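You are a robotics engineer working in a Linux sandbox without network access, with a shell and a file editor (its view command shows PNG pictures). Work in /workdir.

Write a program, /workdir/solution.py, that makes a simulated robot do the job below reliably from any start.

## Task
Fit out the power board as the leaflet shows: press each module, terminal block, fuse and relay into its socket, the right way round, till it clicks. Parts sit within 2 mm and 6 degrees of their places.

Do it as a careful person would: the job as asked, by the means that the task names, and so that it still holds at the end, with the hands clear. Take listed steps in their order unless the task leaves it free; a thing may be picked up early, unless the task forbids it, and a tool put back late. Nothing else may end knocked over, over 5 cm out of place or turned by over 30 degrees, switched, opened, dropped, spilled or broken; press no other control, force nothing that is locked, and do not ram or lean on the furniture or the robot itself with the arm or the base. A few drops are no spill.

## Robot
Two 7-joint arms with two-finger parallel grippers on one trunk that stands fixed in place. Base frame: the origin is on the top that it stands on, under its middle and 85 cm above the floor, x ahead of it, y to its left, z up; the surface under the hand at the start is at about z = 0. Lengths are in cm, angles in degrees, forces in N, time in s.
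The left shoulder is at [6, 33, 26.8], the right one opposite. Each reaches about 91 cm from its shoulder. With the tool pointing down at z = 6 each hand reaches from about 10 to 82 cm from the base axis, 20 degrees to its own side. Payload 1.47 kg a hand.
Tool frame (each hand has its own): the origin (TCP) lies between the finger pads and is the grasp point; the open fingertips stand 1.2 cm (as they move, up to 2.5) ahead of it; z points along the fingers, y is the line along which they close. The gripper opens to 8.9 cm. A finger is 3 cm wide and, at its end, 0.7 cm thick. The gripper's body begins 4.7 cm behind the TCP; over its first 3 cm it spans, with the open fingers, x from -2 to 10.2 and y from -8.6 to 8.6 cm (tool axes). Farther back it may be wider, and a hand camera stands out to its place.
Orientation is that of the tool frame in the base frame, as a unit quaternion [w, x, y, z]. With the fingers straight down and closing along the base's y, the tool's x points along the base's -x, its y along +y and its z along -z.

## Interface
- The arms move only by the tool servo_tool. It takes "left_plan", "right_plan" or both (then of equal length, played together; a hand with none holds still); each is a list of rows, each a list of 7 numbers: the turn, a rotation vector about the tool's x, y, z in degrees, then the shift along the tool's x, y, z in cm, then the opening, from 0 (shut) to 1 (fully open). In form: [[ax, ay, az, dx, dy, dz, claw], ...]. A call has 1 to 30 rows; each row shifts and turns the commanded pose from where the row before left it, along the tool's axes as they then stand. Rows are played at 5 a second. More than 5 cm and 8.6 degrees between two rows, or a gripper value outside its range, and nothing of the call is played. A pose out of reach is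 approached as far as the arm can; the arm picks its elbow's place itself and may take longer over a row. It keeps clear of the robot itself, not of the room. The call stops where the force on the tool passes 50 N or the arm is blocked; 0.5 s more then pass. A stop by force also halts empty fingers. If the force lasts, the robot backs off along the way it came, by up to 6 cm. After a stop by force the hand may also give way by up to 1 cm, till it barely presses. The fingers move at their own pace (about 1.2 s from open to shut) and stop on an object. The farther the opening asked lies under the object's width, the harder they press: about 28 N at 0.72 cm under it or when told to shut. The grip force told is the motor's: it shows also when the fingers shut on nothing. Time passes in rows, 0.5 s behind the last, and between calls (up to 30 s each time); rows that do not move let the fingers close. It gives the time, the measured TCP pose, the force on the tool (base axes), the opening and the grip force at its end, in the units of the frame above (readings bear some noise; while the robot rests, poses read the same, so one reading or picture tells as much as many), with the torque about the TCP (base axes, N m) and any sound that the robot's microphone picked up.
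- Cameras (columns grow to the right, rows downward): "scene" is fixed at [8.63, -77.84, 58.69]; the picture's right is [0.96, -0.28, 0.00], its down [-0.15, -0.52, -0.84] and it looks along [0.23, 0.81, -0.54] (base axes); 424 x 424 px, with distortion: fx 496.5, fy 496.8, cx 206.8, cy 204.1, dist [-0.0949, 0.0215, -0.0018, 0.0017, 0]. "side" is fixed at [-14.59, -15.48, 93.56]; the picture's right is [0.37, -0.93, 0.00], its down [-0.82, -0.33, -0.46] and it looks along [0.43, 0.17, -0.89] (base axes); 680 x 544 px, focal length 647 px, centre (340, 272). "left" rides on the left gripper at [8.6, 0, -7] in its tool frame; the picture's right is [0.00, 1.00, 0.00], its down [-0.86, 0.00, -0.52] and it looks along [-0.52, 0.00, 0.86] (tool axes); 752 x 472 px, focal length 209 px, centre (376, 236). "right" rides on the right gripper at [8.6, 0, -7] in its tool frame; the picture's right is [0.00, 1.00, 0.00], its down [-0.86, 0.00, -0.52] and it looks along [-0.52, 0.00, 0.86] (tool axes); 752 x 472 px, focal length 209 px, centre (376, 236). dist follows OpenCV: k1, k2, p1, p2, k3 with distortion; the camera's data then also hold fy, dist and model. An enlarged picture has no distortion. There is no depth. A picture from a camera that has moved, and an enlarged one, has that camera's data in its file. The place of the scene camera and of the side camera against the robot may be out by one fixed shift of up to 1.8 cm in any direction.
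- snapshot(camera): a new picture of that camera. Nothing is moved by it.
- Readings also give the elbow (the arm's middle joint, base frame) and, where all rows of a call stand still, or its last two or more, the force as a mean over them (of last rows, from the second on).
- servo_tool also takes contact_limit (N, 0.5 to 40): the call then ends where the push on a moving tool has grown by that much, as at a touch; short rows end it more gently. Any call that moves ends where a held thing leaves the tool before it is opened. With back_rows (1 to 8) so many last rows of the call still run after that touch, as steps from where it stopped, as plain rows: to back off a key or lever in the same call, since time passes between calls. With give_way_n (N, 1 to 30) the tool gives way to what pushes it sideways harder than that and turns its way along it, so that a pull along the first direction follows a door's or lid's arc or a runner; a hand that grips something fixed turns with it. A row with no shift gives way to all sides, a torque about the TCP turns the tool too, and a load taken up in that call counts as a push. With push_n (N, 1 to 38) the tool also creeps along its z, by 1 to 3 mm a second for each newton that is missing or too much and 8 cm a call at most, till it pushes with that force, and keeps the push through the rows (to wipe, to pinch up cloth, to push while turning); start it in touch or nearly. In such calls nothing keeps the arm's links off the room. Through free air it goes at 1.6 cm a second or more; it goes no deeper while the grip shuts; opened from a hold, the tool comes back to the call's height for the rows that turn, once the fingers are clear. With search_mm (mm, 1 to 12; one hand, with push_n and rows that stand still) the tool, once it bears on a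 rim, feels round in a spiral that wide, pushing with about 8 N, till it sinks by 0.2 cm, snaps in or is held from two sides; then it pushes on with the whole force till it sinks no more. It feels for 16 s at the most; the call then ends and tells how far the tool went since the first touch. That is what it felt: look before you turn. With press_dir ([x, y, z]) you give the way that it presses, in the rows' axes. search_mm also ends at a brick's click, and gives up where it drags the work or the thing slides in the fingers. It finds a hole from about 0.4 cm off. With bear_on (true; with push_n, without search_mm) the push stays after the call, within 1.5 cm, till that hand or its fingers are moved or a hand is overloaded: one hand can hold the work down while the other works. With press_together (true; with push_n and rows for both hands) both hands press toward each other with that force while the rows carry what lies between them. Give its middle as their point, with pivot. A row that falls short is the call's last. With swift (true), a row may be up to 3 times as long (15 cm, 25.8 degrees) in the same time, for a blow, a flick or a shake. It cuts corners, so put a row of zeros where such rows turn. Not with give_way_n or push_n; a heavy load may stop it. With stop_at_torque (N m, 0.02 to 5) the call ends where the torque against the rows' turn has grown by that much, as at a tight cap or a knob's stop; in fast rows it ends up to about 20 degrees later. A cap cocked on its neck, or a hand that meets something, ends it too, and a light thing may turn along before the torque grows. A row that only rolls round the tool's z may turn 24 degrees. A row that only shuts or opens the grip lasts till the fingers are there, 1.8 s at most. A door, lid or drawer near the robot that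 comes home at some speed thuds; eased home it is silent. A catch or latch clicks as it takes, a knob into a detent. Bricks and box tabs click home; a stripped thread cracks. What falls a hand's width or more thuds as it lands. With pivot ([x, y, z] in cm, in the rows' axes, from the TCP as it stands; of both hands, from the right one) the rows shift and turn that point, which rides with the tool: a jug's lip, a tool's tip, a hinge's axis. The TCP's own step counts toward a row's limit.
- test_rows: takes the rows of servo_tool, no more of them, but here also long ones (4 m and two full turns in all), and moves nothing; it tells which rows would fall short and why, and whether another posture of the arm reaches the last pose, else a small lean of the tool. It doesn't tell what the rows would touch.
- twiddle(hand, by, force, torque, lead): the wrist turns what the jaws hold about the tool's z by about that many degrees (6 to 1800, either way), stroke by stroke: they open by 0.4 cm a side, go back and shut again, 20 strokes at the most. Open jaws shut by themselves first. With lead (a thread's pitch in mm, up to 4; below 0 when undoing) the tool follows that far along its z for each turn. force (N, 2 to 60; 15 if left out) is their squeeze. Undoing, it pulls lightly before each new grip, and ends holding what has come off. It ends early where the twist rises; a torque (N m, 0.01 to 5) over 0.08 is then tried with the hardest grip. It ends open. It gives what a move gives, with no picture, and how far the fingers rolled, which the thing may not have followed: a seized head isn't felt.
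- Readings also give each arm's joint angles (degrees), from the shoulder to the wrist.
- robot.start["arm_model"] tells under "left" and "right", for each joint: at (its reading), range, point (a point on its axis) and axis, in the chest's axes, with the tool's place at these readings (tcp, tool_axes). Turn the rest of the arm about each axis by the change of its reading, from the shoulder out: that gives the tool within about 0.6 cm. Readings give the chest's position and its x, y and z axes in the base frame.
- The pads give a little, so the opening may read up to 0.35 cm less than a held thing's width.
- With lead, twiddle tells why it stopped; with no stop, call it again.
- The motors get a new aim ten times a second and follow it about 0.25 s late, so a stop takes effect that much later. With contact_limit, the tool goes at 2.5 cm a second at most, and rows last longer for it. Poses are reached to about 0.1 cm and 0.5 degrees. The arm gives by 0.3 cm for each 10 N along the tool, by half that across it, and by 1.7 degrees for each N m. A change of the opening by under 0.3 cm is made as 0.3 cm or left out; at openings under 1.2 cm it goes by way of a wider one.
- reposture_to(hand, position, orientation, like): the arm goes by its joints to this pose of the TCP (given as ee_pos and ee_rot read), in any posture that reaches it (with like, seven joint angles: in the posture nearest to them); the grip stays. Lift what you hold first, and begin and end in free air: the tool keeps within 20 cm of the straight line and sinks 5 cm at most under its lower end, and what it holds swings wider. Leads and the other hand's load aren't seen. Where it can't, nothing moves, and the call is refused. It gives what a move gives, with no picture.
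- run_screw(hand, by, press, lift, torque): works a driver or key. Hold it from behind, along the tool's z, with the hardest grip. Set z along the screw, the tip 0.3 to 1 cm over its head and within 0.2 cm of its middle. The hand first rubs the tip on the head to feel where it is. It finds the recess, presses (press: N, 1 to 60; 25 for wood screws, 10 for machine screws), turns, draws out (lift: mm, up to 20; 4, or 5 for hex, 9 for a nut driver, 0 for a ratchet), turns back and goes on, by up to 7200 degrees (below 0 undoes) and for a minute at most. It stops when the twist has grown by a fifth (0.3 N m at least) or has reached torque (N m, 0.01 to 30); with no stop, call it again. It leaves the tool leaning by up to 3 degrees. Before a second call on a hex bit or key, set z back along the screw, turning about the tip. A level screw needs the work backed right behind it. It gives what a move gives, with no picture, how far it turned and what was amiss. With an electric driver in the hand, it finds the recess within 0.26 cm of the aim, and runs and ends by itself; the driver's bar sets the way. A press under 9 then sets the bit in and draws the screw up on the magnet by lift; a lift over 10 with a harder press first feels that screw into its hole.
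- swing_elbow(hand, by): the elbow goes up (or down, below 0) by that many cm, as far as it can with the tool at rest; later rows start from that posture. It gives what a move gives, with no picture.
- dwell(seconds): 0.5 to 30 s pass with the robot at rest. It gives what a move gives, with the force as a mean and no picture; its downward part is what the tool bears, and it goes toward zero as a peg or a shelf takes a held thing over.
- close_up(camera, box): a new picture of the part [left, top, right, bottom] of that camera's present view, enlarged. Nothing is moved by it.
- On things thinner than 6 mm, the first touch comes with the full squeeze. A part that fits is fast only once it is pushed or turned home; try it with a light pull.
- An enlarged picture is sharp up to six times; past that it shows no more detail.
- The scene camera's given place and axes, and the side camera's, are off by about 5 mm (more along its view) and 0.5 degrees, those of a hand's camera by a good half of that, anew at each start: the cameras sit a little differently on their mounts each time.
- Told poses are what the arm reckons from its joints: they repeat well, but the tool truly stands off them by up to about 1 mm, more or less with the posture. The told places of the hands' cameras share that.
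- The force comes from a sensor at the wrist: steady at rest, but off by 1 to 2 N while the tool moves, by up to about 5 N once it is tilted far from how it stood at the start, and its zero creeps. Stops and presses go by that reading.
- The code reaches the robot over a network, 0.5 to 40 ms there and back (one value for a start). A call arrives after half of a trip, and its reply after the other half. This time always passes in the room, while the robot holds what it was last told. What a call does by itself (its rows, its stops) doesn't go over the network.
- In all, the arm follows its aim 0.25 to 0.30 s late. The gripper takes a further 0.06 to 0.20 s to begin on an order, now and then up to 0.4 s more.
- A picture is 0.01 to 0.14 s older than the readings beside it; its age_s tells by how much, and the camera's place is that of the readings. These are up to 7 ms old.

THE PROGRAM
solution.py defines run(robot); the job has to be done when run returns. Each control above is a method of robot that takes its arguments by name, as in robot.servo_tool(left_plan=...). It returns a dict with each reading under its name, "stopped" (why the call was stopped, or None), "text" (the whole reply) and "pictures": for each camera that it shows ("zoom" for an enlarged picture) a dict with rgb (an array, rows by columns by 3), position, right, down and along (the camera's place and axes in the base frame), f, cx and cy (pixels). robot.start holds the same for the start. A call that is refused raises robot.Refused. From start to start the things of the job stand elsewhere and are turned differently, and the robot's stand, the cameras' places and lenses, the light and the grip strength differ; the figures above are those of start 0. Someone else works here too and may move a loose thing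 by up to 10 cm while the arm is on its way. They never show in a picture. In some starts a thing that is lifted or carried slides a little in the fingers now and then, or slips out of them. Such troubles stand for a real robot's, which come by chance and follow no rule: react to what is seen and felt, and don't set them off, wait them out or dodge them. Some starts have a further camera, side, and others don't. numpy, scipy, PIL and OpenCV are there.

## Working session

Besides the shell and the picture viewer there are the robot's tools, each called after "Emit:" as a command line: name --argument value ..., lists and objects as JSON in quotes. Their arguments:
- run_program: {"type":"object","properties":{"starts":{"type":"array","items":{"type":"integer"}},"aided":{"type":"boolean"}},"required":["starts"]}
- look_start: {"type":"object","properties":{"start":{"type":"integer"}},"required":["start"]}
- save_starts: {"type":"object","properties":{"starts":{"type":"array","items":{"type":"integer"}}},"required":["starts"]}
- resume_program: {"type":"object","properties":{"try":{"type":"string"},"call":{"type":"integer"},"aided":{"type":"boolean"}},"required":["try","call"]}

Start 0 reads:
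t: 0.0
left_ee_pos: [41.52, 20.42, 31.6]
left_ee_rot: [0.0, 0.0, 1.0, 0.0]
left_wrist_force: [0.0, 0.0, 0.0]
left_ft_torque: [0.0, 0.0, 0.0]
left_opening: 8.89
left_gripper_force: 0.1
left_joint angles: [71.4, -28.3, -41.2, 121.7, -18.4, 80.8, -143.2]
left_elbow: [5.99, 44.01, 54.51]
right_ee_pos: [37.15, -12.53, 33.3]
right_ee_rot: [0.0, 0.001, 1.0, 0.0]
right_wrist_force: [0.0, 0.0, 0.0]
right_ft_torque: [0.0, 0.0, 0.0]
right_opening: 8.89
right_gripper_force: 0.1
right_joint angles: [56.4, -22.0, -18.8, 120.1, -7.0, 80.8, -139.9]
right_elbow: [3.89, -39.19, 55.78]
chest position: [0.02, 0.01, 26.8]
chest axes: [[1.0, -0.0002, 0.0], [0.0002, 1.0, 0.0], [0.0, 0.0, 1.0]]
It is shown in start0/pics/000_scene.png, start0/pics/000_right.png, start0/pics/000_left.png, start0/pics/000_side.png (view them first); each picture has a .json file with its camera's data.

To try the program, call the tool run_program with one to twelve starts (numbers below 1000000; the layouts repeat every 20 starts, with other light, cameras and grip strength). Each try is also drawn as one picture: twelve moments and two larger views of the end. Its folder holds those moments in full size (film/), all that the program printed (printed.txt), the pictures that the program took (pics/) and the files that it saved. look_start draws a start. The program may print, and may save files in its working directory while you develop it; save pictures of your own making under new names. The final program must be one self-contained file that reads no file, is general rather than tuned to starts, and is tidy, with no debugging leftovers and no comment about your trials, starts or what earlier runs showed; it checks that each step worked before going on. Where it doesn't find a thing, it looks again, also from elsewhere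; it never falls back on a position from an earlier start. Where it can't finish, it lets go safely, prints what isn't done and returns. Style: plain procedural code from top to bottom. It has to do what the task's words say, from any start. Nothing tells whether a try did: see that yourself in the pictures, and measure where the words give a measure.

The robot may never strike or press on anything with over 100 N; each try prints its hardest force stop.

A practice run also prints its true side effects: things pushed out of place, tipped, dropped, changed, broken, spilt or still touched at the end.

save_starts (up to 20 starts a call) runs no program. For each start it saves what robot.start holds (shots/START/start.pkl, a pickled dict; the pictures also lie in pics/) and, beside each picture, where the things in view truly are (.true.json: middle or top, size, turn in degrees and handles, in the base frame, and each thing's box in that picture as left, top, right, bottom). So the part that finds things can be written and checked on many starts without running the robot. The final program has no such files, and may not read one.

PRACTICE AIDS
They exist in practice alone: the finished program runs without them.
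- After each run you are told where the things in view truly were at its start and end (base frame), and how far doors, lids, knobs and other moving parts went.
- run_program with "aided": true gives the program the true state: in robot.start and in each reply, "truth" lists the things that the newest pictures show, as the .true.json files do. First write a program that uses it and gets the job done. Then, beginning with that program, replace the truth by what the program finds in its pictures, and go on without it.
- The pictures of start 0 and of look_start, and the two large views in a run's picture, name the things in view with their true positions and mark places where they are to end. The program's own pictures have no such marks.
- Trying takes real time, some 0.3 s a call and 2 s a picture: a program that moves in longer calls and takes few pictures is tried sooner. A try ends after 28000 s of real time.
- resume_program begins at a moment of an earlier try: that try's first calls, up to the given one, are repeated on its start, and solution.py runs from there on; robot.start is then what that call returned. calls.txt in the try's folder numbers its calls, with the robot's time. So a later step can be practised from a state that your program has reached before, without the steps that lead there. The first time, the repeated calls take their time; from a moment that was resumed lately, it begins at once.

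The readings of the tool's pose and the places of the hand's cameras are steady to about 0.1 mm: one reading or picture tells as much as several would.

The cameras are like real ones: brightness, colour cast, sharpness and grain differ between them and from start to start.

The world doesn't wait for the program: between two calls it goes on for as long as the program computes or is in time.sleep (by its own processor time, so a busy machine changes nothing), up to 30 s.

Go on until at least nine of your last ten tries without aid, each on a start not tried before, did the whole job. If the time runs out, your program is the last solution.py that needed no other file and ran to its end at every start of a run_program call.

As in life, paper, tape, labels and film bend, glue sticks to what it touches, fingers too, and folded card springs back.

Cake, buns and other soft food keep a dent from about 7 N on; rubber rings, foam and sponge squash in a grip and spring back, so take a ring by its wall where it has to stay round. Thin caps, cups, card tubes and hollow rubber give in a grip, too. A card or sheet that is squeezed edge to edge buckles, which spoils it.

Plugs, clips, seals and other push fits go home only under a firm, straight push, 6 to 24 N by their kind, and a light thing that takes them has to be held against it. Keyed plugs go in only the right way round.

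```bash
cd /workdir; ls -laR . | head -50; cat start0/pics/*.json; nproc; free -g; python3 -c "import cv2, scipy, numpy; print(cv2.__version__, scipy.__version__, numpy.__version__)"
```

```text
.:
total 16
drwxr-xr-x  4 agent agent 4096 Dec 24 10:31 .
drwxr-xr-x 22 root  root  4096 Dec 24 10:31 ..
drwxr-xr-x  2 agent agent 4096 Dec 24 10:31 pics
drwxr-xr-x  3 agent agent 4096 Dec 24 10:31 start0

./pics:
total 8
drwxr-xr-x 2 agent agent 4096 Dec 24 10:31 .
drwxr-xr-x 4 agent agent 4096 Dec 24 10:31 ..

./start0:
total 12
drwxr-xr-x 3 agent agent 4096 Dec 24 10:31 .
drwxr-xr-x 4 agent agent 4096 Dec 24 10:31 ..
drwxr-xr-x 2 agent agent 4096 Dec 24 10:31 pics

./start0/pics:
total 1896
drwxr-xr-x 2 agent agent   4096 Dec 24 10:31 .
drwxr-xr-x 3 agent agent   4096 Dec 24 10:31 ..
-rw-r--r-- 1 agent agent    194 Jan  1  1970 000_left.json
-rw-r--r-- 1 agent agent 537010 Jan  1  1970 000_left.png
-rw-r--r-- 1 agent agent    194 Jan  1  1970 000_right.json
-rw-r--r-- 1 agent agent 553556 Jan  1  1970 000_right.png
-rw-r--r-- 1 agent agent    274 Jan  1  1970 000_scene.json
-rw-r--r-- 1 agent agent 306355 Jan  1  1970 000_scene.png
-rw-r--r-- 1 agent agent    193 Jan  1  1970 000_side.json
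-rw-r--r-- 1 agent agent 510409 Jan  1  1970 000_side.png
{"position": [32.85, 20.51, 38.59], "right": [0.0029, 1.0, -0.0012], "down": [0.8563, -0.0018, 0.5164], "along": [0.5164, -0.0025, -0.8563], "f": 209.0, "cx": 376.0, "cy": 236.0, "age_s": 0.033}{"position": [28.52, -12.64, 40.36], "right": [0.0033, 1.0, -0.0007], "down": [0.8562, -0.0025, 0.5168], "along": [0.5167, -0.0022, -0.8562], "f": 209.0, "cx": 376.0, "cy": 236.0, "age_s": 0.03}{"position": [8.63, -77.84, 58.69], "right": [0.9605, -0.2782, 0.0], "down": [-0.1516, -0.5233, -0.8386], "along": [0.2333, 0.8055, -0.5448], "f": 496.5, "cx": 206.8, "cy": 204.1, "fy": 496.8, "dist": [-0.0949, 0.0215, -0.0018, 0.0017, 0], "model": "radial", "age_s": 0.084}{"position": [-14.59, -15.48, 93.56], "right": [0.3675, -0.93, 0.0], "down": [-0.8249, -0.326, -0.4618], "along": [0.4295, 0.1697, -0.887], "f": 646.8, "cx": 340.0, "cy": 272.0, "age_s": 0.109}2
               total        used        free      shared  buff/cache   available
Mem:               3           0           3           0           0           3
Swap:              0           0           0
4.12.0 1.16.1 2.3.5
```

View /workdir/start0/pics/000_scene.png

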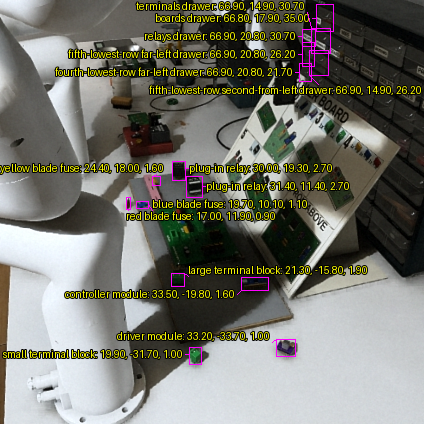

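View /workdir/start0/pics/000_right.png

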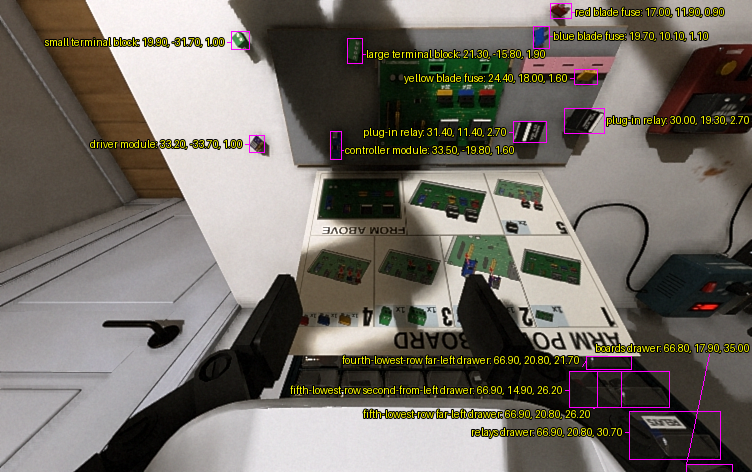

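View /workdir/start0/pics/000_left.png

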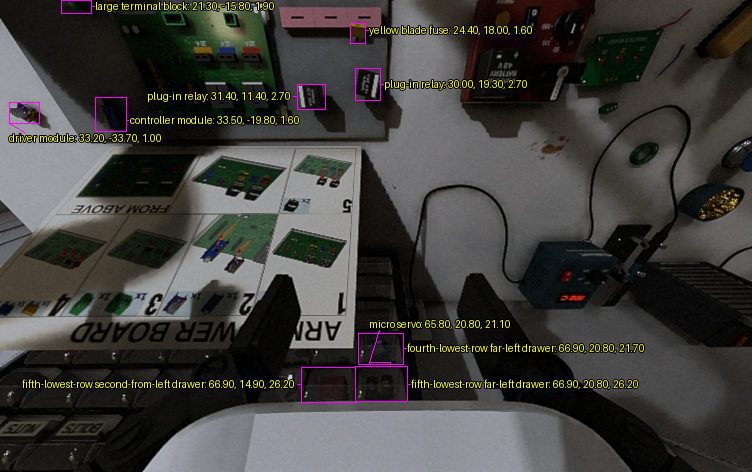

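View /workdir/start0/pics/000_side.png

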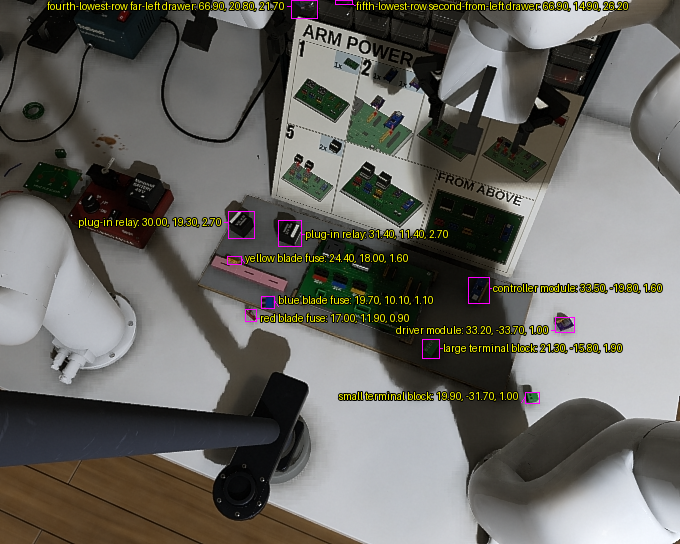

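Emit:
save_starts --starts '[0,1,2,3,4,5,6,7,8,9,10,11,12,13,14,15,16,17,18,19]'

```text
shots/0: start.pkl, pics/000_scene.true.json, pics/000_right.true.json, pics/000_left.true.json, pics/000_side.true.json
shots/1: start.pkl, pics/000_scene.true.json, pics/000_right.true.json, pics/000_left.true.json, pics/000_side.true.json
shots/2: start.pkl, pics/000_scene.true.json, pics/000_right.true.json, pics/000_left.true.json, pics/000_side.true.json
shots/3: start.pkl, pics/000_scene.true.json, pics/000_right.true.json, pics/000_left.true.json, pics/000_side.true.json
shots/4: start.pkl, pics/000_scene.true.json, pics/000_right.true.json, pics/000_left.true.json, pics/000_side.true.json
shots/5: start.pkl, pics/000_scene.true.json, pics/000_right.true.json, pics/000_left.true.json, pics/000_side.true.json
shots/6: start.pkl, pics/000_scene.true.json, pics/000_right.true.json, pics/000_left.true.json, pics/000_side.true.json
shots/7: start.pkl, pics/000_scene.true.json, pics/000_right.true.json, pics/000_left.true.json, pics/000_side.true.json
shots/8: start.pkl, pics/000_scene.true.json, pics/000_right.true.json, pics/000_left.true.json, pics/000_side.true.json
shots/9: start.pkl, pics/000_scene.true.json, pics/000_right.true.json, pics/000_left.true.json, pics/000_side.true.json
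shots/10: start.pkl, pics/000_scene.true.json, pics/000_right.true.json, pics/000_left.true.json, pics/000_side.true.json
shots/11: start.pkl, pics/000_scene.true.json, pics/000_right.true.json, pics/000_left.true.json, pics/000_side.true.json
shots/12: start.pkl, pics/000_scene.true.json, pics/000_right.true.json, pics/000_left.true.json, pics/000_side.true.json
shots/13: start.pkl, pics/000_scene.true.json, pics/000_right.true.json, pics/000_left.true.json, pics/000_side.true.json
shots/14: start.pkl, pics/000_scene.true.json, pics/000_right.true.json, pics/000_left.true.json, pics/000_side.true.json
shots/15: start.pkl, pics/000_scene.true.json, pics/000_right.true.json, pics/000_left.true.json, pics/000_side.true.json
shots/16: start.pkl, pics/000_scene.true.json, pics/000_right.true.json, pics/000_left.true.json, pics/000_side.true.json
shots/17: start.pkl, pics/000_scene.true.json, pics/000_right.true.json, pics/000_left.true.json, pics/000_side.true.json
shots/18: start.pkl, pics/000_scene.true.json, pics/000_right.true.json, pics/000_left.true.json, pics/000_side.true.json
shots/19: start.pkl, pics/000_scene.true.json, pics/000_right.true.json, pics/000_left.true.json, pics/000_side.true.json
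```

```bash
cd /workdir; ls shots/0 shots/0/pics shots/1/pics; cat shots/0/pics/000_side.true.json; echo; python3 -c "
import pickle
s=pickle.load(open('shots/0/start.pkl','rb'))
for k,v in s.items():
    if k=='pictures':
        for c,p in v.items(): print(c,{a:(b if a!='rgb' else b.shape) for a,b in p.items()})
    else: print(k,repr(v))
"; pip list 2>/dev/null
```

```text
shots/0:
pics
start.pkl

shots/0/pics:
000_left.json
000_left.png
000_left.true.json
000_right.json
000_right.png
000_right.true.json
000_scene.json
000_scene.png
000_scene.true.json
000_side.json
000_side.png
000_side.true.json

shots/1/pics:
000_left.json
000_left.png
000_left.true.json
000_right.json
000_right.png
000_right.true.json
000_scene.json
000_scene.png
000_scene.true.json
000_side.json
000_side.png
000_side.true.json
{"time_s": 0.0, "things": [{"name": "plug-in relay", "centre": [30.0, 19.3, 2.7], "size": [2.8, 2.8, 3.6], "yaw": 167.0, "tilt": 0, "foot_top_z": [0.9, 4.5], "box": [228, 211, 254, 238]}, {"name": "plug-in relay", "centre": [31.4, 11.4, 2.7], "size": [2.8, 2.8, 3.6], "yaw": 0.0, "tilt": 0, "foot_top_z": [0.9, 4.5], "box": [278, 220, 301, 246]}, {"name": "red blade fuse", "centre": [17.0, 11.9, 0.9], "size": [1.9, 0.5, 1.9], "yaw": -111.0, "tilt": 180, "foot_top_z": [0.0, 1.9], "box": [245, 309, 256, 321]}, {"name": "blue blade fuse", "centre": [19.7, 10.1, 1.1], "size": [1.9, 0.5, 1.9], "yaw": 24.0, "tilt": 87, "foot_top_z": [0.8, 1.4], "box": [261, 296, 274, 308]}, {"name": "yellow blade fuse", "centre": [24.4, 18.0, 1.6], "size": [1.9, 0.5, 1.9], "yaw": -95.0, "tilt": 45, "foot_top_z": [0.7, 2.6], "box": [227, 256, 241, 264]}, {"name": "small terminal block", "centre": [19.9, -31.7, 1.0], "size": [1.1, 1.5, 2.0], "yaw": -151.0, "tilt": 0, "foot_top_z": [0.0, 2.0], "box":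 [525, 392, 539, 403]}, {"name": "large terminal block", "centre": [21.3, -15.8, 1.9], "size": [2.2, 1.5, 2.0], "yaw": 164.0, "tilt": 0, "foot_top_z": [0.9, 2.9], "box": [422, 339, 439, 358]}, {"name": "driver module", "centre": [33.2, -33.7, 1.0], "size": [1.6, 2.4, 2.0], "yaw": -137.0, "tilt": 0, "foot_top_z": [0.0, 2.0], "box": [555, 317, 574, 332]}, {"name": "controller module", "centre": [33.5, -19.8, 1.6], "size": [1.8, 4.2, 1.4], "yaw": 83.0, "tilt": 0, "foot_top_z": [0.9, 2.3], "box": [468, 277, 489, 303]}, {"name": "relays drawer", "centre": [66.9, 20.8, 30.7], "handles": [[59.1, 20.8, 32.4]], "moves": "slides", "axis": [-1.0, 0.0, 0.0], "now": 0.0, "shut_open": [0.0, 11.8]}, {"name": "boards drawer", "centre": [66.8, 17.9, 35.0], "handles": [[59.1, 17.9, 37.0]], "moves": "slides", "axis": [-1.0, 0.0, 0.0], "now": 0.0, "shut_open": [0.0, 11.8]}, {"name": "fifth-lowest-row far-left drawer", "centre": [66.9, 20.8, 26.2], "handles": [[59.1, 20.8, 27.9]], "moves": "slides", "axis": [-1.0, 0.0, 0.0], "now": 0.0, "shut_open": [0.0, 11.8]}, {"name": "terminals drawer", "centre": [66.9, 14.9, 30.7], "handles": [[59.1, 14.9, 32.4]], "moves": "slides", "axis": [-1.0, 0.0, 0.0], "now": 0.0, "shut_open": [0.0, 11.8]}, {"name": "micro servo", "centre": [65.8, 20.8, 21.1], "size": [3.2, 2.6, 1.2], "yaw": -98.0, "tilt": 0, "foot_top_z": [20.5, 21.7]}, {"name": "fifth-lowest-row second-from-left drawer", "centre": [66.9, 14.9, 26.2], "handles": [[59.1, 14.9, 27.9]], "moves": "slides", "axis": [-1.0, 0.0, 0.0], "now": 0.0, "shut_open": [0.0, 11.8], "box": [335, 0, 352, 4]}, {"name": "fourth-lowest-row far-left drawer", "centre": [66.9, 20.8, 21.7], "handles": [[59.1, 20.8, 23.4]], "moves": "slides", "axis": [-1.0, 0.0, 0.0], "now": 0.0, "shut_open": [0.0, 11.8], "box": [291, 0,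 317, 18]}]}
stopped None
text 't: 0.0\nleft_ee_pos: [41.52, 20.42, 31.6]\nleft_ee_rot: [0.0, 0.0, 1.0, 0.0]\nleft_wrist_force: [0.0, 0.0, 0.0]\nleft_ft_torque: [0.0, 0.0, 0.0]\nleft_opening: 8.89\nleft_gripper_force: 0.1\nleft_joint angles: [71.4, -28.3, -41.2, 121.7, -18.4, 80.8, -143.2]\nleft_elbow: [5.99, 44.01, 54.51]\nright_ee_pos: [37.15, -12.53, 33.3]\nright_ee_rot: [0.0, 0.001, 1.0, 0.0]\nright_wrist_force: [0.0, 0.0, 0.0]\nright_ft_torque: [0.0, 0.0, 0.0]\nright_opening: 8.89\nright_gripper_force: 0.1\nright_joint angles: [56.4, -22.0, -18.8, 120.1, -7.0, 80.8, -139.9]\nright_elbow: [3.89, -39.19, 55.78]\nchest position: [0.02, 0.01, 26.8]\nchest axes: [[1.0, -0.0002, 0.0], [0.0002, 1.0, 0.0], [0.0, 0.0, 1.0]]'
t 0.0
left_ee_pos [41.52, 20.42, 31.6]
left_ee_rot [0.0, 0.0, 1.0, 0.0]
left_wrist_force [0.0, 0.0, 0.0]
left_ft_torque [0.0, 0.0, 0.0]
left_opening 8.89
left_gripper_force 0.1
left_joint angles [71.4, -28.3, -41.2, 121.7, -18.4, 80.8, -143.2]
left_elbow [5.99, 44.01, 54.51]
right_ee_pos [37.15, -12.53, 33.3]
right_ee_rot [0.0, 0.001, 1.0, 0.0]
right_wrist_force [0.0, 0.0, 0.0]
right_ft_torque [0.0, 0.0, 0.0]
right_opening 8.89
right_gripper_force 0.1
right_joint angles [56.4, -22.0, -18.8, 120.1, -7.0, 80.8, -139.9]
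right_elbow [3.89, -39.19, 55.78]
chest position [0.02, 0.01, 26.8]
chest axes [[1.0, -0.0002, 0.0], [0.0002, 1.0, 0.0], [0.0, 0.0, 1.0]]
scene {'position': array([  8.63, -77.84,  58.69]), 'right': array([ 0.9605, -0.2782,  0.    ]), 'down': array([-0.1516, -0.5233, -0.8386]), 'along': array([ 0.2333,  0.8055, -0.5448]), 'f': 496.5, 'cx': 206.8, 'cy': 204.1, 'fy': 496.8, 'dist': array([-0.0949,  0.0215, -0.0018,  0.0017,  0.    ]), 'model': 'radial', 'age_s': 0.084, 'rgb': (424, 424, 3)}
right {'position': array([ 28.52, -12.64,  40.36]), 'right': array([ 3.3e-03,  1.0e+00, -7.0e-04]), 'down': array([ 0.8562, -0.0025,  0.5168]), 'along': array([ 0.5167, -0.0022, -0.8562]), 'f': 209.0, 'cx': 376.0, 'cy': 236.0, 'age_s': 0.03, 'rgb': (472, 752, 3)}
left {'position': array([32.85, 20.51, 38.59]), 'right': array([ 0.0029,  1.    , -0.0012]), 'down': array([ 0.8563, -0.0018,  0.5164]), 'along': array([ 0.5164, -0.0025, -0.8563]), 'f': 209.0, 'cx': 376.0, 'cy': 236.0, 'age_s': 0.033, 'rgb': (472, 752, 3)}
side {'position': array([-14.59, -15.48,  93.56]), 'right': array([ 0.3675, -0.93  ,  0.    ]), 'down': array([-0.8249, -0.326 , -0.4618]), 'along': array([ 0.4295,  0.1697, -0.887 ]), 'f': 646.8, 'cx': 340.0, 'cy': 272.0, 'age_s': 0.109, 'rgb': (544, 680, 3)}
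arm_model {'left': {'at': [71.42, -28.33, -41.22, 121.72, -18.43, 80.83, -143.21], 'range': [[-175.0, 175.0], [-116.0, 118.0], [-175.0, 175.0], [-3.0, 181.0], [-175.0, 175.0], [-95.0, 178.0], [-175.0, 175.0]], 'point': [[6.0, 33.0, 0.0], [6.0, 33.0, 0.0], [1.57, 46.18, 25.79], [5.96, 43.99, 27.67], [35.43, 24.99, 29.47], [35.43, 24.99, 29.47], [41.51, 20.43, 19.78]], 'axis': [[0.0, 0.0, -1.0], [0.9479, 0.3187, 0.0], [0.1512, -0.4498, -0.8802], [0.5281, 0.7895, -0.3127], [-0.7903, 0.5917, 0.1591], [0.5992, 0.8006, -0.0007], [0.0002, 0.0007, 1.0]], 'slides': [False, False, False, False, False, False, False], 'tcp': [41.51, 20.42, 4.8], 'tool_axes': [[-1.0, 0.0004, 0.0002], [0.0004, 1.0, -0.0007], [-0.0002, -0.0007, -1.0]]}, 'right': {'at': [56.44, -21.98, -18.76, 120.14, -7.01, 80.84, -139.88], 'range': [[-175.0, 175.0], [-116.0, 118.0], [-175.0, 175.0], [-3.0, 181.0], [-175.0, 175.0], [-95.0, 178.0], [-175.0, 175.0]], 'point': [[6.0, -33.0, 0.0], [6.0, -33.0, 0.0], [-0.06, -42.14, 27.17], [3.89, -39.23, 29.03], [31.31, -17.4, 31.18], [31.31, -17.4, 31.18], [37.13, -12.51, 21.48]], 'axis': [[0.0, 0.0, 1.0], [-0.8333, 0.5528, 0.0], [-0.2069, -0.3118, 0.9273], [-0.6241, 0.772, 0.1204], [0.7555, 0.6356, -0.1592], [-0.6438, 0.7652, -0.0002], [0.0001, -0.0002, -1.0]], 'slides': [False, False, False, False, False, False, False], 'tcp': [37.13, -12.51, 6.5], 'tool_axes': [[-1.0, 0.0007, -0.0001], [0.0007, 1.0, -0.0002], [0.0001, -0.0002, -1.0]]}}
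```

```bash
cd /workdir; cat > tr.py <<'E'
import json,glob,pickle,sys
PARTS=['plug-in relay','red blade fuse','blue blade fuse','yellow blade fuse','small terminal block','large terminal block','driver module','controller module']
def truth(i):
    out={}
    for f in glob.glob(f'shots/{i}/pics/*.true.json'):
        for t in json.load(open(f))['things']:
            out[(t['name'],tuple(t['centre']))]=t
    return list(out.values())
if __name__=='__main__':
  for i in range(20):
    s=pickle.load(open(f'shots/{i}/start.pkl','rb'))
    print('---',i,s['left_ee_pos'],s['right_ee_pos'],s['chest position'],[k for k in s if isinstance(s[k],dict)])
    for t in sorted(truth(i),key=lambda t:t['name']):
        if 'drawer' in t['name']: continue
        print('  ',t['name'],t['centre'],t.get('size'),t.get('yaw'),t.get('tilt'),t.get('foot_top_z'))
E
python3 tr.py; python3 -m pip list 2>/dev/null | head -50; which gcc g++ cc clang
```

```text
--- 0 [41.52, 20.42, 31.6] [37.15, -12.53, 33.3] [0.02, 0.01, 26.8] ['pictures', 'arm_model']
   blue blade fuse [19.7, 10.1, 1.1] [1.9, 0.5, 1.9] 24.0 87 [0.8, 1.4]
   controller module [33.5, -19.8, 1.6] [1.8, 4.2, 1.4] 83.0 0 [0.9, 2.3]
   driver module [33.2, -33.7, 1.0] [1.6, 2.4, 2.0] -137.0 0 [0.0, 2.0]
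   large terminal block [21.3, -15.8, 1.9] [2.2, 1.5, 2.0] 164.0 0 [0.9, 2.9]
   micro servo [65.8, 20.8, 21.1] [3.2, 2.6, 1.2] -98.0 0 [20.5, 21.7]
   plug-in relay [30.0, 19.3, 2.7] [2.8, 2.8, 3.6] 167.0 0 [0.9, 4.5]
   plug-in relay [31.4, 11.4, 2.7] [2.8, 2.8, 3.6] 0.0 0 [0.9, 4.5]
   red blade fuse [17.0, 11.9, 0.9] [1.9, 0.5, 1.9] -111.0 180 [0.0, 1.9]
   small terminal block [19.9, -31.7, 1.0] [1.1, 1.5, 2.0] -151.0 0 [0.0, 2.0]
   yellow blade fuse [24.4, 18.0, 1.6] [1.9, 0.5, 1.9] -95.0 45 [0.7, 2.6]
--- 1 [34.38, 18.68, 34.03] [37.06, -12.7, 34.31] [-0.02, 0.0, 26.78] ['pictures', 'arm_model']
   blue blade fuse [23.0, 10.6, 2.2] [1.9, 0.5, 1.9] -90.0 0 [1.3, 3.1]
   breadboard [61.9, -3.0, 21.8] [4.8, 3.5, 0.8] -90.0 0 [21.3, 22.2]
   controller module [28.0, -19.2, 1.6] [1.8, 4.2, 1.4] -87.0 0 [0.9, 2.3]
   driver module [34.4, -23.1, 1.9] [1.6, 2.4, 2.0] 19.0 0 [0.9, 2.9]
   large terminal block [24.9, -15.8, 1.9] [2.2, 1.5, 2.0] -17.0 0 [0.9, 2.9]
   plug-in relay [29.6, 14.4, 2.7] [2.8, 2.8, 3.6] -161.0 0 [0.9, 4.5]
   plug-in relay [32.7, 9.5, 2.7] [2.8, 2.8, 3.6] -103.0 0 [0.9, 4.5]
   power board leaflet [48.1, -0.7, 13.3] [42.0, 19.3, 26.5] -90.0 0 [0.0, 26.5]
   red blade fuse [25.4, 17.1, 1.1] [1.9, 0.5, 1.9] -14.0 87 [0.8, 1.4]
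   small terminal block [16.9, -26.1, 0.6] [1.1, 1.5, 2.0] 30.0 90 [0.0, 1.1]
   yellow blade fuse [25.0, 28.3, 0.2] [1.9, 0.5, 1.9] 28.0 87 [-0.1, 0.5]
--- 2 [38.75, 5.56, 32.03] [39.06, -32.0, 30.1] [0.0, 0.01, 26.79] ['pictures', 'arm_model']
   blue blade fuse [17.5, 0.2, 0.2] [1.9, 0.5, 1.9] 154.0 87 [-0.1, 0.5]
   controller module [31.2, -27.8, 1.6] [1.8, 4.2, 1.4] -96.0 0 [0.9, 2.3]
   driver module [33.4, -33.4, 1.9] [1.6, 2.4, 2.0] -175.0 0 [0.9, 2.9]
   large terminal block [23.0, -27.8, 1.9] [2.2, 1.5, 2.0] -85.0 0 [0.9, 2.9]
   plug-in relay [27.1, 18.6, 1.8] [2.8, 2.8, 3.6] 125.0 0 [0.0, 3.6]
   plug-in relay [30.7, 2.7, 2.7] [2.8, 2.8, 3.6] -57.0 0 [0.9, 4.5]
   red blade fuse [23.0, 4.8, 2.2] [1.9, 0.5, 1.9] -90.0 0 [1.3, 3.1]
   small terminal block [17.3, -27.1, 1.0] [1.1, 1.5, 2.0] 107.0 0 [0.0, 2.0]
   yellow blade fuse [18.8, 13.1, 0.2] [1.9, 0.5, 1.9] -171.0 87 [-0.1, 0.5]
--- 3 [35.02, 17.4, 34.83] [43.25, -16.53, 27.69] [-0.0, -0.02, 26.8] ['pictures', 'arm_model']
   blue blade fuse [5.1, 7.3, 0.2] [1.9, 0.5, 1.9] -39.0 87 [-0.1, 0.5]
   controller module [26.2, -17.8, 1.6] [1.8, 4.2, 1.4] -96.0 0 [0.9, 2.3]
   driver module [27.3, -32.7, 1.0] [1.6, 2.4, 2.0] 5.0 127 [-0.6, 2.5]
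   large terminal block [20.5, -17.0, 1.9] [2.2, 1.5, 2.0] 154.0 0 [0.9, 2.9]
   plug-in relay [29.8, 18.2, 2.7] [2.8, 2.8, 3.6] 108.0 0 [0.9, 4.5]
   plug-in relay [27.7, 10.5, 2.7] [2.8, 2.8, 3.6] -175.0 0 [0.9, 4.5]
   red blade fuse [20.1, 12.8, 1.1] [1.9, 0.5, 1.9] 61.0 87 [0.8, 1.4]
   small terminal block [9.8, -19.6, 1.0] [1.1, 1.5, 2.0] 26.0 180 [0.0, 2.0]
   yellow blade fuse [17.5, 24.1, 0.2] [1.9, 0.5, 1.9] -91.0 87 [-0.1, 0.5]
--- 4 [38.23, 26.1, 28.92] [38.73, -5.67, 28.52] [-0.02, -0.0, 26.79] ['pictures', 'arm_model']
   blue blade fuse [11.5, 7.7, 0.2] [1.9, 0.5, 1.9] 38.0 87 [-0.1, 0.5]
   controller module [26.2, -17.8, 1.6] [1.8, 4.2, 1.4] -96.0 0 [0.9, 2.3]
   driver module [30.3, -21.6, 1.9] [1.6, 2.4, 2.0] -154.0 0 [0.9, 2.9]
   large terminal block [18.0, -17.8, 1.9] [2.2, 1.5, 2.0] -85.0 0 [0.9, 2.9]
   plug-in relay [28.8, 26.5, 1.4] [2.8, 2.8, 3.6] -143.0 90 [0.0, 2.8]
   plug-in relay [26.4, 11.4, 2.7] [2.8, 2.8, 3.6] 0.0 0 [0.9, 4.5]
   power board leaflet [42.8, -3.0, 13.3] [42.0, 19.3, 26.5] -90.0 0 [0.0, 26.5]
   red blade fuse [20.5, 15.2, 1.1] [1.9, 0.5, 1.9] -16.0 87 [0.8, 1.4]
   small terminal block [12.3, -14.0, 1.0] [1.1, 1.5, 2.0] 140.0 0 [0.0, 2.0]
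   yellow blade fuse [14.2, 23.9, 0.2] [1.9, 0.5, 1.9] -118.0 87 [-0.1, 0.5]
--- 5 [40.29, 47.82, 31.69] [46.28, 0.86, 30.48] [-0.01, -0.01, 26.78] ['pictures', 'arm_model']
   blue blade fuse [23.0, 15.6, 2.2] [1.9, 0.5, 1.9] -90.0 0 [1.3, 3.1]
   breadboard [62.0, 2.0, 21.8] [4.8, 3.5, 0.8] -90.0 0 [21.3, 22.2]
   controller module [31.2, -12.8, 1.6] [1.8, 4.2, 1.4] -96.0 0 [0.9, 2.3]
   driver module [30.9, -21.7, 1.9] [1.6, 2.4, 2.0] -102.0 0 [0.9, 2.9]
   large terminal block [18.9, -3.9, 1.9] [2.2, 1.5, 2.0] -39.0 0 [0.9, 2.9]
   plug-in relay [32.7, 32.5, 1.8] [2.8, 2.8, 3.6] 126.0 0 [0.0, 3.6]
   plug-in relay [31.4, 16.4, 2.7] [2.8, 2.8, 3.6] 0.0 0 [0.9, 4.5]
   red blade fuse [23.0, 19.8, 2.2] [1.9, 0.5, 1.9] -90.0 0 [1.3, 3.1]
   six-way terminal block [67.2, 2.0, 25.7] [3.0, 1.0, 1.4] -20.0 0 [25.0, 26.4]
   small terminal block [22.5, -17.6, 1.9] [1.1, 1.5, 2.0] 13.0 0 [0.9, 2.9]
   yellow blade fuse [25.1, 25.7, 1.1] [1.9, 0.5, 1.9] -166.0 87 [0.8, 1.4]
--- 6 [40.97, 21.53, 31.07] [43.61, -15.51, 26.29] [0.0, 0.0, 26.79] ['pictures', 'arm_model']
   blue blade fuse [23.0, 10.6, 2.2] [1.9, 0.5, 1.9] -90.0 0 [1.3, 3.1]
   controller module [32.6, -16.2, 1.6] [1.8, 4.2, 1.4] -10.0 0 [0.9, 2.3]
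   driver module [28.4, -30.5, 1.0] [1.6, 2.4, 2.0] -22.0 0 [0.0, 2.0]
   large terminal block [23.0, -17.8, 1.9] [2.2, 1.5, 2.0] -85.0 0 [0.9, 2.9]
   plug-in relay [37.9, 21.8, 1.8] [2.8, 2.8, 3.6] 90.0 0 [0.0, 3.6]
   plug-in relay [34.5, 12.3, 2.7] [2.8, 2.8, 3.6] -154.0 0 [0.9, 4.5]
   power board leaflet [47.8, -3.0, 13.3] [42.0, 19.3, 26.5] -90.0 0 [0.0, 26.5]
   red blade fuse [24.5, 15.2, 1.6] [1.9, 0.5, 1.9] -93.0 45 [0.7, 2.5]
   small terminal block [33.3, -34.7, 1.0] [1.1, 1.5, 2.0] 72.0 0 [0.0, 2.0]
   yellow blade fuse [18.1, 23.0, 0.2] [1.9, 0.5, 1.9] -173.0 87 [-0.1, 0.5]
--- 7 [44.06, 28.04, 25.31] [36.23, -14.76, 34.26] [-0.01, -0.02, 26.8] ['pictures', 'arm_model']
   battery holder [64.6, 19.5, 15.4] [6.2, 5.7, 1.6] -88.0 0 [14.6, 16.2]
   blue blade fuse [23.0, 10.6, 2.2] [1.9, 0.5, 1.9] -90.0 0 [1.3, 3.1]
   controller module [32.7, -18.1, 1.6] [1.8, 4.2, 1.4] 143.0 0 [0.9, 2.3]
   driver module [35.3, -33.4, 1.0] [1.6, 2.4, 2.0] -146.0 127 [-0.6, 2.5]
   large terminal block [19.8, -17.3, 1.9] [2.2, 1.5, 2.0] -85.0 0 [0.9, 2.9]
   plug-in relay [38.1, 26.3, 1.4] [2.8, 2.8, 3.6] 123.0 90 [0.0, 2.8]
   plug-in relay [32.5, 11.8, 2.7] [2.8, 2.8, 3.6] -45.0 0 [0.9, 4.5]
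   red blade fuse [17.6, 14.7, 0.6] [1.9, 0.5, 1.9] 142.0 75 [-0.2, 1.4]
   small terminal block [17.5, -21.4, 1.0] [1.1, 1.5, 2.0] -11.0 0 [0.0, 2.0]
   yellow blade fuse [24.9, 17.5, 1.1] [1.9, 0.5, 1.9] 2.0 87 [0.8, 1.4]
--- 8 [41.68, 27.0, 27.58] [38.02, -9.31, 29.25] [-0.0, 0.02, 26.82] ['pictures', 'arm_model']
   battery holder [64.6, 19.5, 15.4] [6.2, 5.7, 1.6] -88.0 0 [14.6, 16.2]
   battery pack [29.1, 36.2, 4.6] [4.4, 4.8, 3.0] -90.0 0 [3.1, 6.1]
   blue blade fuse [17.5, 12.1, 0.2] [1.9, 0.5, 1.9] -74.0 87 [-0.1, 0.5]
   controller module [31.2, -17.8, 1.6] [1.8, 4.2, 1.4] -96.0 0 [0.9, 2.3]
   driver module [33.8, -25.7, 1.9] [1.6, 2.4, 2.0] 41.0 0 [0.9, 2.9]
   large terminal block [21.4, -20.3, 1.9] [2.2, 1.5, 2.0] -72.0 0 [0.9, 2.9]
   plug-in relay [37.3, 26.2, 1.8] [2.8, 2.8, 3.6] -55.0 0 [0.0, 3.6]
   plug-in relay [34.3, 11.1, 2.7] [2.8, 2.8, 3.6] -27.0 0 [0.9, 4.5]
   power board leaflet [48.0, -1.0, 13.3] [42.0, 19.3, 26.5] -90.0 0 [0.0, 26.5]
   red blade fuse [25.2, 15.2, 1.1] [1.9, 0.5, 1.9] -76.0 87 [0.8, 1.4]
   small terminal block [24.0, -27.0, 1.9] [1.1, 1.5, 2.0] -103.0 0 [0.9, 2.9]
   yellow blade fuse [19.5, 27.5, 0.2] [1.9, 0.5, 1.9] 154.0 87 [-0.1, 0.5]
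--- 9 [45.42, 28.16, 24.78] [38.78, -5.71, 29.56] [0.0, -0.01, 26.79] ['pictures', 'arm_model']
   battery holder [64.6, 19.5, 15.4] [6.2, 5.7, 1.6] -88.0 0 [14.6, 16.2]
   blue blade fuse [19.1, 9.8, 1.1] [1.9, 0.5, 1.9] -35.0 87 [0.8, 1.4]
   controller module [28.6, -19.0, 1.6] [1.8, 4.2, 1.4] 125.0 0 [0.9, 2.3]
   driver module [34.7, -23.7, 1.9] [1.6, 2.4, 2.0] 51.0 0 [0.9, 2.9]
   large terminal block [16.2, -20.6, 0.8] [2.2, 1.5, 2.0] 82.0 90 [0.0, 1.5]
   plug-in relay [29.7, 24.9, 1.8] [2.8, 2.8, 3.6] 93.0 0 [0.0, 3.6]
   plug-in relay [29.1, 12.3, 2.7] [2.8, 2.8, 3.6] 21.0 0 [0.9, 4.5]
   power board leaflet [47.8, -3.0, 13.3] [42.0, 19.3, 26.5] -90.0 0 [0.0, 26.5]
   red blade fuse [16.3, 15.8, 0.2] [1.9, 0.5, 1.9] -98.0 87 [-0.1, 0.5]
   small terminal block [13.7, -24.7, 1.0] [1.1, 1.5, 2.0] 99.0 180 [0.0, 2.0]
   yellow blade fuse [21.9, 29.1, 0.2] [1.9, 0.5, 1.9] 26.0 87 [-0.1, 0.5]
--- 10 [41.48, 20.48, 28.0] [36.78, -13.38, 34.99] [-0.01, 0.01, 26.8] ['pictures', 'arm_model']
   battery holder [64.6, 19.5, 15.4] [6.2, 5.7, 1.6] -88.0 0 [14.6, 16.2]
   blue blade fuse [17.8, 9.1, 0.9] [1.9, 0.5, 1.9] -87.0 180 [0.0, 1.9]
   controller module [28.9, -18.6, 1.6] [1.8, 4.2, 1.4] 33.0 0 [0.9, 2.3]
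   driver module [33.9, -32.0, 1.0] [1.6, 2.4, 2.0] 112.0 0 [0.0, 2.0]
   large terminal block [21.7, -15.2, 1.9] [2.2, 1.5, 2.0] 83.0 0 [0.9, 2.9]
   plug-in relay [34.0, 19.2, 2.7] [2.8, 2.8, 3.6] -125.0 0 [0.9, 4.5]
   plug-in relay [31.4, 11.4, 2.7] [2.8, 2.8, 3.6] 0.0 0 [0.9, 4.5]
   red blade fuse [26.1, 11.3, 1.1] [1.9, 0.5, 1.9] -37.0 87 [0.8, 1.4]
   small terminal block [19.2, -33.6, 1.0] [1.1, 1.5, 2.0] -14.0 0 [0.0, 2.0]
   yellow blade fuse [19.2, 19.5, 1.1] [1.9, 0.5, 1.9] 120.0 87 [0.8, 1.4]
--- 11 [36.66, 37.88, 35.3] [46.22, 2.61, 29.16] [-0.0, 0.01, 26.8] ['pictures', 'arm_model']
   blue blade fuse [15.7, 14.1, 1.1] [1.9, 0.5, 1.9] -5.0 87 [0.8, 1.4]
   breadboard [57.0, 2.0, 21.8] [4.8, 3.5, 0.8] -90.0 0 [21.3, 22.2]
   controller module [26.2, -12.8, 1.6] [1.8, 4.2, 1.4] -96.0 0 [0.9, 2.3]
   driver module [31.0, -22.6, 1.9] [1.6, 2.4, 2.0] -34.0 0 [0.9, 2.9]
   large terminal block [15.9, -12.2, 1.9] [2.2, 1.5, 2.0] -118.0 0 [0.9, 2.9]
   plug-in relay [33.3, 32.2, 1.8] [2.8, 2.8, 3.6] 90.0 0 [0.0, 3.6]
   plug-in relay [23.7, 15.5, 2.7] [2.8, 2.8, 3.6] 99.0 0 [0.9, 4.5]
   red blade fuse [20.1, 19.3, 1.1] [1.9, 0.5, 1.9] -177.0 87 [0.8, 1.4]
   six-way terminal block [62.2, 2.0, 25.7] [3.0, 1.0, 1.4] -20.0 0 [25.0, 26.4]
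   small terminal block [20.2, -18.6, 1.9] [1.1, 1.5, 2.0] 172.0 0 [0.9, 2.9]
   yellow blade fuse [17.5, 28.9, 0.2] [1.9, 0.5, 1.9] 62.0 87 [-0.1, 0.5]
--- 12 [48.82, 35.32, 25.89] [38.45, -7.62, 34.48] [-0.0, 0.02, 26.8] ['pictures', 'arm_model']
   battery holder [64.6, 24.5, 15.4] [6.2, 5.7, 1.6] -88.0 0 [14.6, 16.2]
   blue blade fuse [17.5, 14.3, 0.2] [1.9, 0.5, 1.9] 116.0 87 [-0.1, 0.5]
   controller module [31.2, -12.8, 1.6] [1.8, 4.2, 1.4] -96.0 0 [0.9, 2.3]
   driver module [34.4, -16.7, 1.9] [1.6, 2.4, 2.0] -129.0 0 [0.9, 2.9]
   large terminal block [20.7, -14.8, 1.9] [2.2, 1.5, 2.0] -68.0 0 [0.9, 2.9]
   micro servo [65.8, 25.8, 21.1] [3.2, 2.6, 1.2] -98.0 0 [20.5, 21.7]
   plug-in relay [34.7, 23.6, 2.7] [2.8, 2.8, 3.6] 172.0 0 [0.9, 4.5]
   plug-in relay [29.6, 18.6, 2.7] [2.8, 2.8, 3.6] 178.0 0 [0.9, 4.5]
   red blade fuse [18.3, 18.4, 0.8] [1.9, 0.5, 1.9] -1.0 88 [-0.1, 1.7]
   small terminal block [23.7, -25.7, 0.8] [1.1, 1.5, 2.0] 34.0 90 [0.0, 1.5]
   yellow blade fuse [23.3, 31.7, 0.2] [1.9, 0.5, 1.9] 105.0 87 [-0.1, 0.5]
--- 13 [37.98, 9.58, 32.33] [40.81, -21.83, 30.3] [0.0, 0.0, 26.81] ['pictures', 'arm_model']
   blue blade fuse [23.0, 0.6, 2.2] [1.9, 0.5, 1.9] -90.0 0 [1.3, 3.1]
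   controller module [27.0, -26.8, 1.6] [1.8, 4.2, 1.4] 31.0 0 [0.9, 2.3]
   driver module [34.5, -32.1, 1.9] [1.6, 2.4, 2.0] -162.0 0 [0.9, 2.9]
   large terminal block [15.6, -16.3, 0.8] [2.2, 1.5, 2.0] 90.0 90 [0.0, 1.5]
   plug-in relay [24.6, 19.5, 1.8] [2.8, 2.8, 3.6] 168.0 0 [0.0, 3.6]
   plug-in relay [32.1, 2.4, 2.7] [2.8, 2.8, 3.6] 177.0 0 [0.9, 4.5]
   power board leaflet [47.8, -13.0, 13.3] [42.0, 19.3, 26.5] -90.0 0 [0.0, 26.5]
   red blade fuse [23.0, 4.8, 2.2] [1.9, 0.5, 1.9] -90.0 0 [1.3, 3.1]
   small terminal block [15.7, -33.0, 0.8] [1.1, 1.5, 2.0] -68.0 90 [0.0, 1.5]
   yellow blade fuse [18.8, 14.9, 0.2] [1.9, 0.5, 1.9] -151.0 87 [-0.1, 0.5]
--- 14 [55.37, 30.32, 25.1] [38.03, -9.76, 29.12] [0.02, 0.0, 26.8] ['pictures', 'arm_model']
   battery holder [64.6, 19.5, 15.4] [6.2, 5.7, 1.6] -88.0 0 [14.6, 16.2]
   blue blade fuse [17.0, 13.5, 0.2] [1.9, 0.5, 1.9] -62.0 87 [-0.1, 0.5]
   controller module [30.8, -16.3, 1.6] [1.8, 4.2, 1.4] 5.0 0 [0.9, 2.3]
   driver module [24.8, -30.6, 1.0] [1.6, 2.4, 2.0] -127.0 0 [0.0, 2.0]
   large terminal block [25.5, -15.6, 1.9] [2.2, 1.5, 2.0] 3.0 0 [0.9, 2.9]
   plug-in relay [29.4, 20.9, 2.7] [2.8, 2.8, 3.6] 19.0 0 [0.9, 4.5]
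   plug-in relay [31.4, 11.4, 2.7] [2.8, 2.8, 3.6] 0.0 0 [0.9, 4.5]
   red blade fuse [20.7, 17.0, 1.1] [1.9, 0.5, 1.9] 89.0 87 [0.8, 1.4]
   small terminal block [17.5, -19.9, 1.0] [1.1, 1.5, 2.0] -53.0 0 [0.0, 2.0]
   yellow blade fuse [24.7, 24.4, 0.2] [1.9, 0.5, 1.9] -25.0 87 [-0.1, 0.5]
--- 15 [39.53, 24.03, 31.45] [36.88, -13.03, 30.6] [0.03, -0.01, 26.8] ['pictures', 'arm_model']
   blue blade fuse [23.0, 10.6, 2.2] [1.9, 0.5, 1.9] -90.0 0 [1.3, 3.1]
   controller module [34.4, -18.0, 1.6] [1.8, 4.2, 1.4] -175.0 0 [0.9, 2.3]
   driver module [28.6, -22.9, 1.9] [1.6, 2.4, 2.0] -163.0 0 [0.9, 2.9]
   large terminal block [22.2, -20.4, 1.9] [2.2, 1.5, 2.0] 27.0 0 [0.9, 2.9]
   long relay [62.9, 14.9, 26.3] [3.2, 2.0, 2.5] -82.0 0 [25.0, 27.5]
   micro servo [62.4, 20.9, 21.1] [3.2, 2.6, 1.2] -55.0 0 [20.5, 21.7]
   plug-in relay [34.8, 27.8, 1.8] [2.8, 2.8, 3.6] 93.0 0 [0.0, 3.6]
   plug-in relay [30.0, 12.1, 2.7] [2.8, 2.8, 3.6] 41.0 0 [0.9, 4.5]
   power board leaflet [47.8, -3.0, 13.3] [42.0, 19.3, 26.5] -90.0 0 [0.0, 26.5]
   red blade fuse [16.0, 12.9, 0.2] [1.9, 0.5, 1.9] -26.0 87 [-0.1, 0.5]
   relay [63.0, 20.8, 30.3] [1.9, 1.6, 1.6] -90.0 0 [29.5, 31.1]
   small terminal block [22.5, -27.3, 1.9] [1.1, 1.5, 2.0] 87.0 0 [0.9, 2.9]
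   yellow blade fuse [17.4, 17.0, 0.2] [1.9, 0.5, 1.9] -180.0 87 [-0.1, 0.5]
--- 16 [40.33, 22.67, 27.81] [37.35, -11.82, 32.39] [-0.01, 0.01, 26.81] ['pictures', 'arm_model']
   battery holder [64.6, 19.5, 15.4] [6.2, 5.7, 1.6] -88.0 0 [14.6, 16.2]
   blue blade fuse [17.9, 10.4, 0.6] [1.9, 0.5, 1.9] -104.0 59 [-0.2, 1.5]
   controller module [28.7, -17.4, 1.6] [1.8, 4.2, 1.4] -32.0 0 [0.9, 2.3]
   driver module [32.1, -23.1, 1.9] [1.6, 2.4, 2.0] -169.0 0 [0.9, 2.9]
   large terminal block [20.9, -18.8, 1.9] [2.2, 1.5, 2.0] 161.0 0 [0.9, 2.9]
   plug-in relay [31.4, 18.2, 2.7] [2.8, 2.8, 3.6] -98.0 0 [0.9, 4.5]
   plug-in relay [34.1, 12.9, 2.7] [2.8, 2.8, 3.6] -80.0 0 [0.9, 4.5]
   power board leaflet [47.8, -3.0, 13.3] [42.0, 19.3, 26.5] -90.0 0 [0.0, 26.5]
   red blade fuse [19.7, 11.2, 1.8] [1.9, 0.5, 1.9] 82.0 180 [0.9, 2.8]
   small terminal block [19.6, -35.3, 1.0] [1.1, 1.5, 2.0] 9.0 0 [0.0, 2.0]
   yellow blade fuse [11.1, 24.2, 0.2] [1.9, 0.5, 1.9] 37.0 87 [-0.1, 0.5]
--- 17 [38.67, 6.23, 28.45] [36.6, -28.36, 33.46] [0.02, -0.0, 26.81] ['pictures', 'arm_model']
   blue blade fuse [18.4, -2.9, 0.9] [1.9, 0.5, 1.9] -91.0 136 [0.0, 1.7]
   controller module [34.0, -26.6, 1.6] [1.8, 4.2, 1.4] 19.0 0 [0.9, 2.3]
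   driver module [27.0, -35.0, 1.9] [1.6, 2.4, 2.0] -76.0 0 [0.9, 2.9]
   large terminal block [13.6, -27.2, 1.0] [2.2, 1.5, 2.0] -164.0 180 [0.0, 2.0]
   plug-in relay [32.1, 10.5, 2.7] [2.8, 2.8, 3.6] 88.0 0 [0.9, 4.5]
   plug-in relay [33.4, 0.5, 2.7] [2.8, 2.8, 3.6] -155.0 0 [0.9, 4.5]
   red blade fuse [23.0, 4.8, 2.2] [1.9, 0.5, 1.9] -90.0 0 [1.3, 3.1]
   small terminal block [21.3, -36.0, 1.9] [1.1, 1.5, 2.0] -174.0 0 [0.9, 2.9]
   yellow blade fuse [22.2, 17.4, 0.2] [1.9, 0.5, 1.9] -158.0 87 [-0.1, 0.5]
--- 18 [45.36, 20.59, 29.2] [43.18, -16.74, 29.13] [-0.02, 0.0, 26.82] ['pictures', 'arm_model']
   blue blade fuse [14.2, 4.5, 1.1] [1.9, 0.5, 1.9] -157.0 87 [0.8, 1.4]
   breadboard [56.9, -8.0, 21.8] [4.8, 3.5, 0.8] -90.0 0 [21.3, 22.2]
   controller module [22.9, -20.7, 1.6] [1.8, 4.2, 1.4] -107.0 0 [0.9, 2.3]
   driver module [25.1, -38.3, 1.0] [1.6, 2.4, 2.0] 167.0 0 [0.0, 2.0]
   large terminal block [14.6, -24.3, 1.9] [2.2, 1.5, 2.0] 53.0 0 [0.9, 2.9]
   long relay [57.9, 9.9, 26.3] [3.2, 2.0, 2.5] -82.0 0 [25.0, 27.5]
   micro servo [60.8, 15.8, 21.1] [3.2, 2.6, 1.2] -98.0 0 [20.5, 21.7]
   plug-in relay [24.6, 20.5, 1.8] [2.8, 2.8, 3.6] 17.0 0 [0.0, 3.6]
   plug-in relay [28.7, 5.9, 2.7] [2.8, 2.8, 3.6] 61.0 0 [0.9, 4.5]
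   red blade fuse [21.0, 8.8, 1.1] [1.9, 0.5, 1.9] 107.0 87 [0.8, 1.4]
   small capacitor [62.0, 15.8, 26.1] [1.6, 1.6, 2.2] -90.0 0 [25.0, 27.2]
   small terminal block [19.1, -26.1, 1.9] [1.1, 1.5, 2.0] 156.0 0 [0.9, 2.9]
   thick tied wire coil [57.1, -20.2, 21.9] [3.8, 3.8, 1.4] -60.0 0 [21.2, 22.6]
   yellow blade fuse [16.3, 18.0, 0.2] [1.9, 0.5, 1.9] -178.0 87 [-0.1, 0.5]
--- 19 [42.07, 19.37, 31.47] [40.39, -22.59, 32.53] [0.01, -0.0, 26.8] ['pictures', 'arm_model']
   blue blade fuse [20.1, 7.4, 1.1] [1.9, 0.5, 1.9] 57.0 87 [0.8, 1.4]
   controller module [26.2, -22.8, 1.6] [1.8, 4.2, 1.4] -96.0 0 [0.9, 2.3]
   driver module [24.7, -27.1, 1.9] [1.6, 2.4, 2.0] 37.0 0 [0.9, 2.9]
   large terminal block [19.7, -24.1, 1.9] [2.2, 1.5, 2.0] 164.0 0 [0.9, 2.9]
   long relay [57.9, 9.9, 26.3] [3.2, 2.0, 2.5] -82.0 0 [25.0, 27.5]
   motor driver board [60.0, 13.9, 34.6] [4.4, 4.2, 1.1] -85.0 0 [34.1, 35.1]
   plug-in relay [26.4, 20.2, 1.4] [2.8, 2.8, 3.6] 165.0 90 [0.0, 2.8]
   plug-in relay [26.4, 6.4, 2.7] [2.8, 2.8, 3.6] 0.0 0 [0.9, 4.5]
   red blade fuse [12.9, 10.4, 0.6] [1.9, 0.5, 1.9] 90.0 56 [-0.2, 1.3]
   small capacitor [62.0, 15.8, 26.1] [1.6, 1.6, 2.2] -90.0 0 [25.0, 27.2]
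   small terminal block [19.5, -37.9, 1.0] [1.1, 1.5, 2.0] -139.0 0 [0.0, 2.0]
   thick tied wire coil [57.1, -20.2, 21.9] [3.8, 3.8, 1.4] -60.0 0 [21.2, 22.6]
   yellow blade fuse [21.4, 20.2, 0.2] [1.9, 0.5, 1.9] -57.0 87 [-0.1, 0.5]which: no gcc in (/usr/local/sbin:/usr/local/bin:/usr/sbin:/usr/bin:/sbin:/bin)
which: no g++ in (/usr/local/sbin:/usr/local/bin:/usr/sbin:/usr/bin:/sbin:/bin)
which: no cc in (/usr/local/sbin:/usr/local/bin:/usr/sbin:/usr/bin:/sbin:/bin)
which: no clang in (/usr/local/sbin:/usr/local/bin:/usr/sbin:/usr/bin:/sbin:/bin)
```

```bash
cd /workdir; python3 -c "
import cv2,numpy as np
ims=[]
for i in range(12):
    im=cv2.imread(f'shots/{i}/pics/000_side.png')
    if im is None: print('no side',i); im=np.zeros((544,680,3),np.uint8)
    ims.append(im[120:470,100:640])
cv2.imwrite('/tmp/m.png',np.vstack([np.hstack(ims[i*3:i*3+3]) for i in range(4)]))
import os
print([os.path.exists(f'shots/{i}/pics/000_side.png') for i in range(20)])
"; python3 -c "
import importlib
for m in ['torch','sklearn','numba','matplotlib','mujoco','skimage','jax','trimesh']:
    try: importlib.import_module(m); print(m,'yes')
    except Exception as e: print(m,'no')
"; python3 --version; df -h /workdir /tmp
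```

```text
[True, True, True, True, True, True, True, True, True, True, True, True, True, True, True, True, True, True, True, True]
torch no
sklearn no
numba no
matplotlib no
mujoco yes
skimage no
jax no
trimesh no
Python 3.13.15
Filesystem      Size  Used Avail Use% Mounted on
/dev/vda        252G  1.5G   80G   2% /
/dev/vda        252G  1.5G   80G   2% /
```

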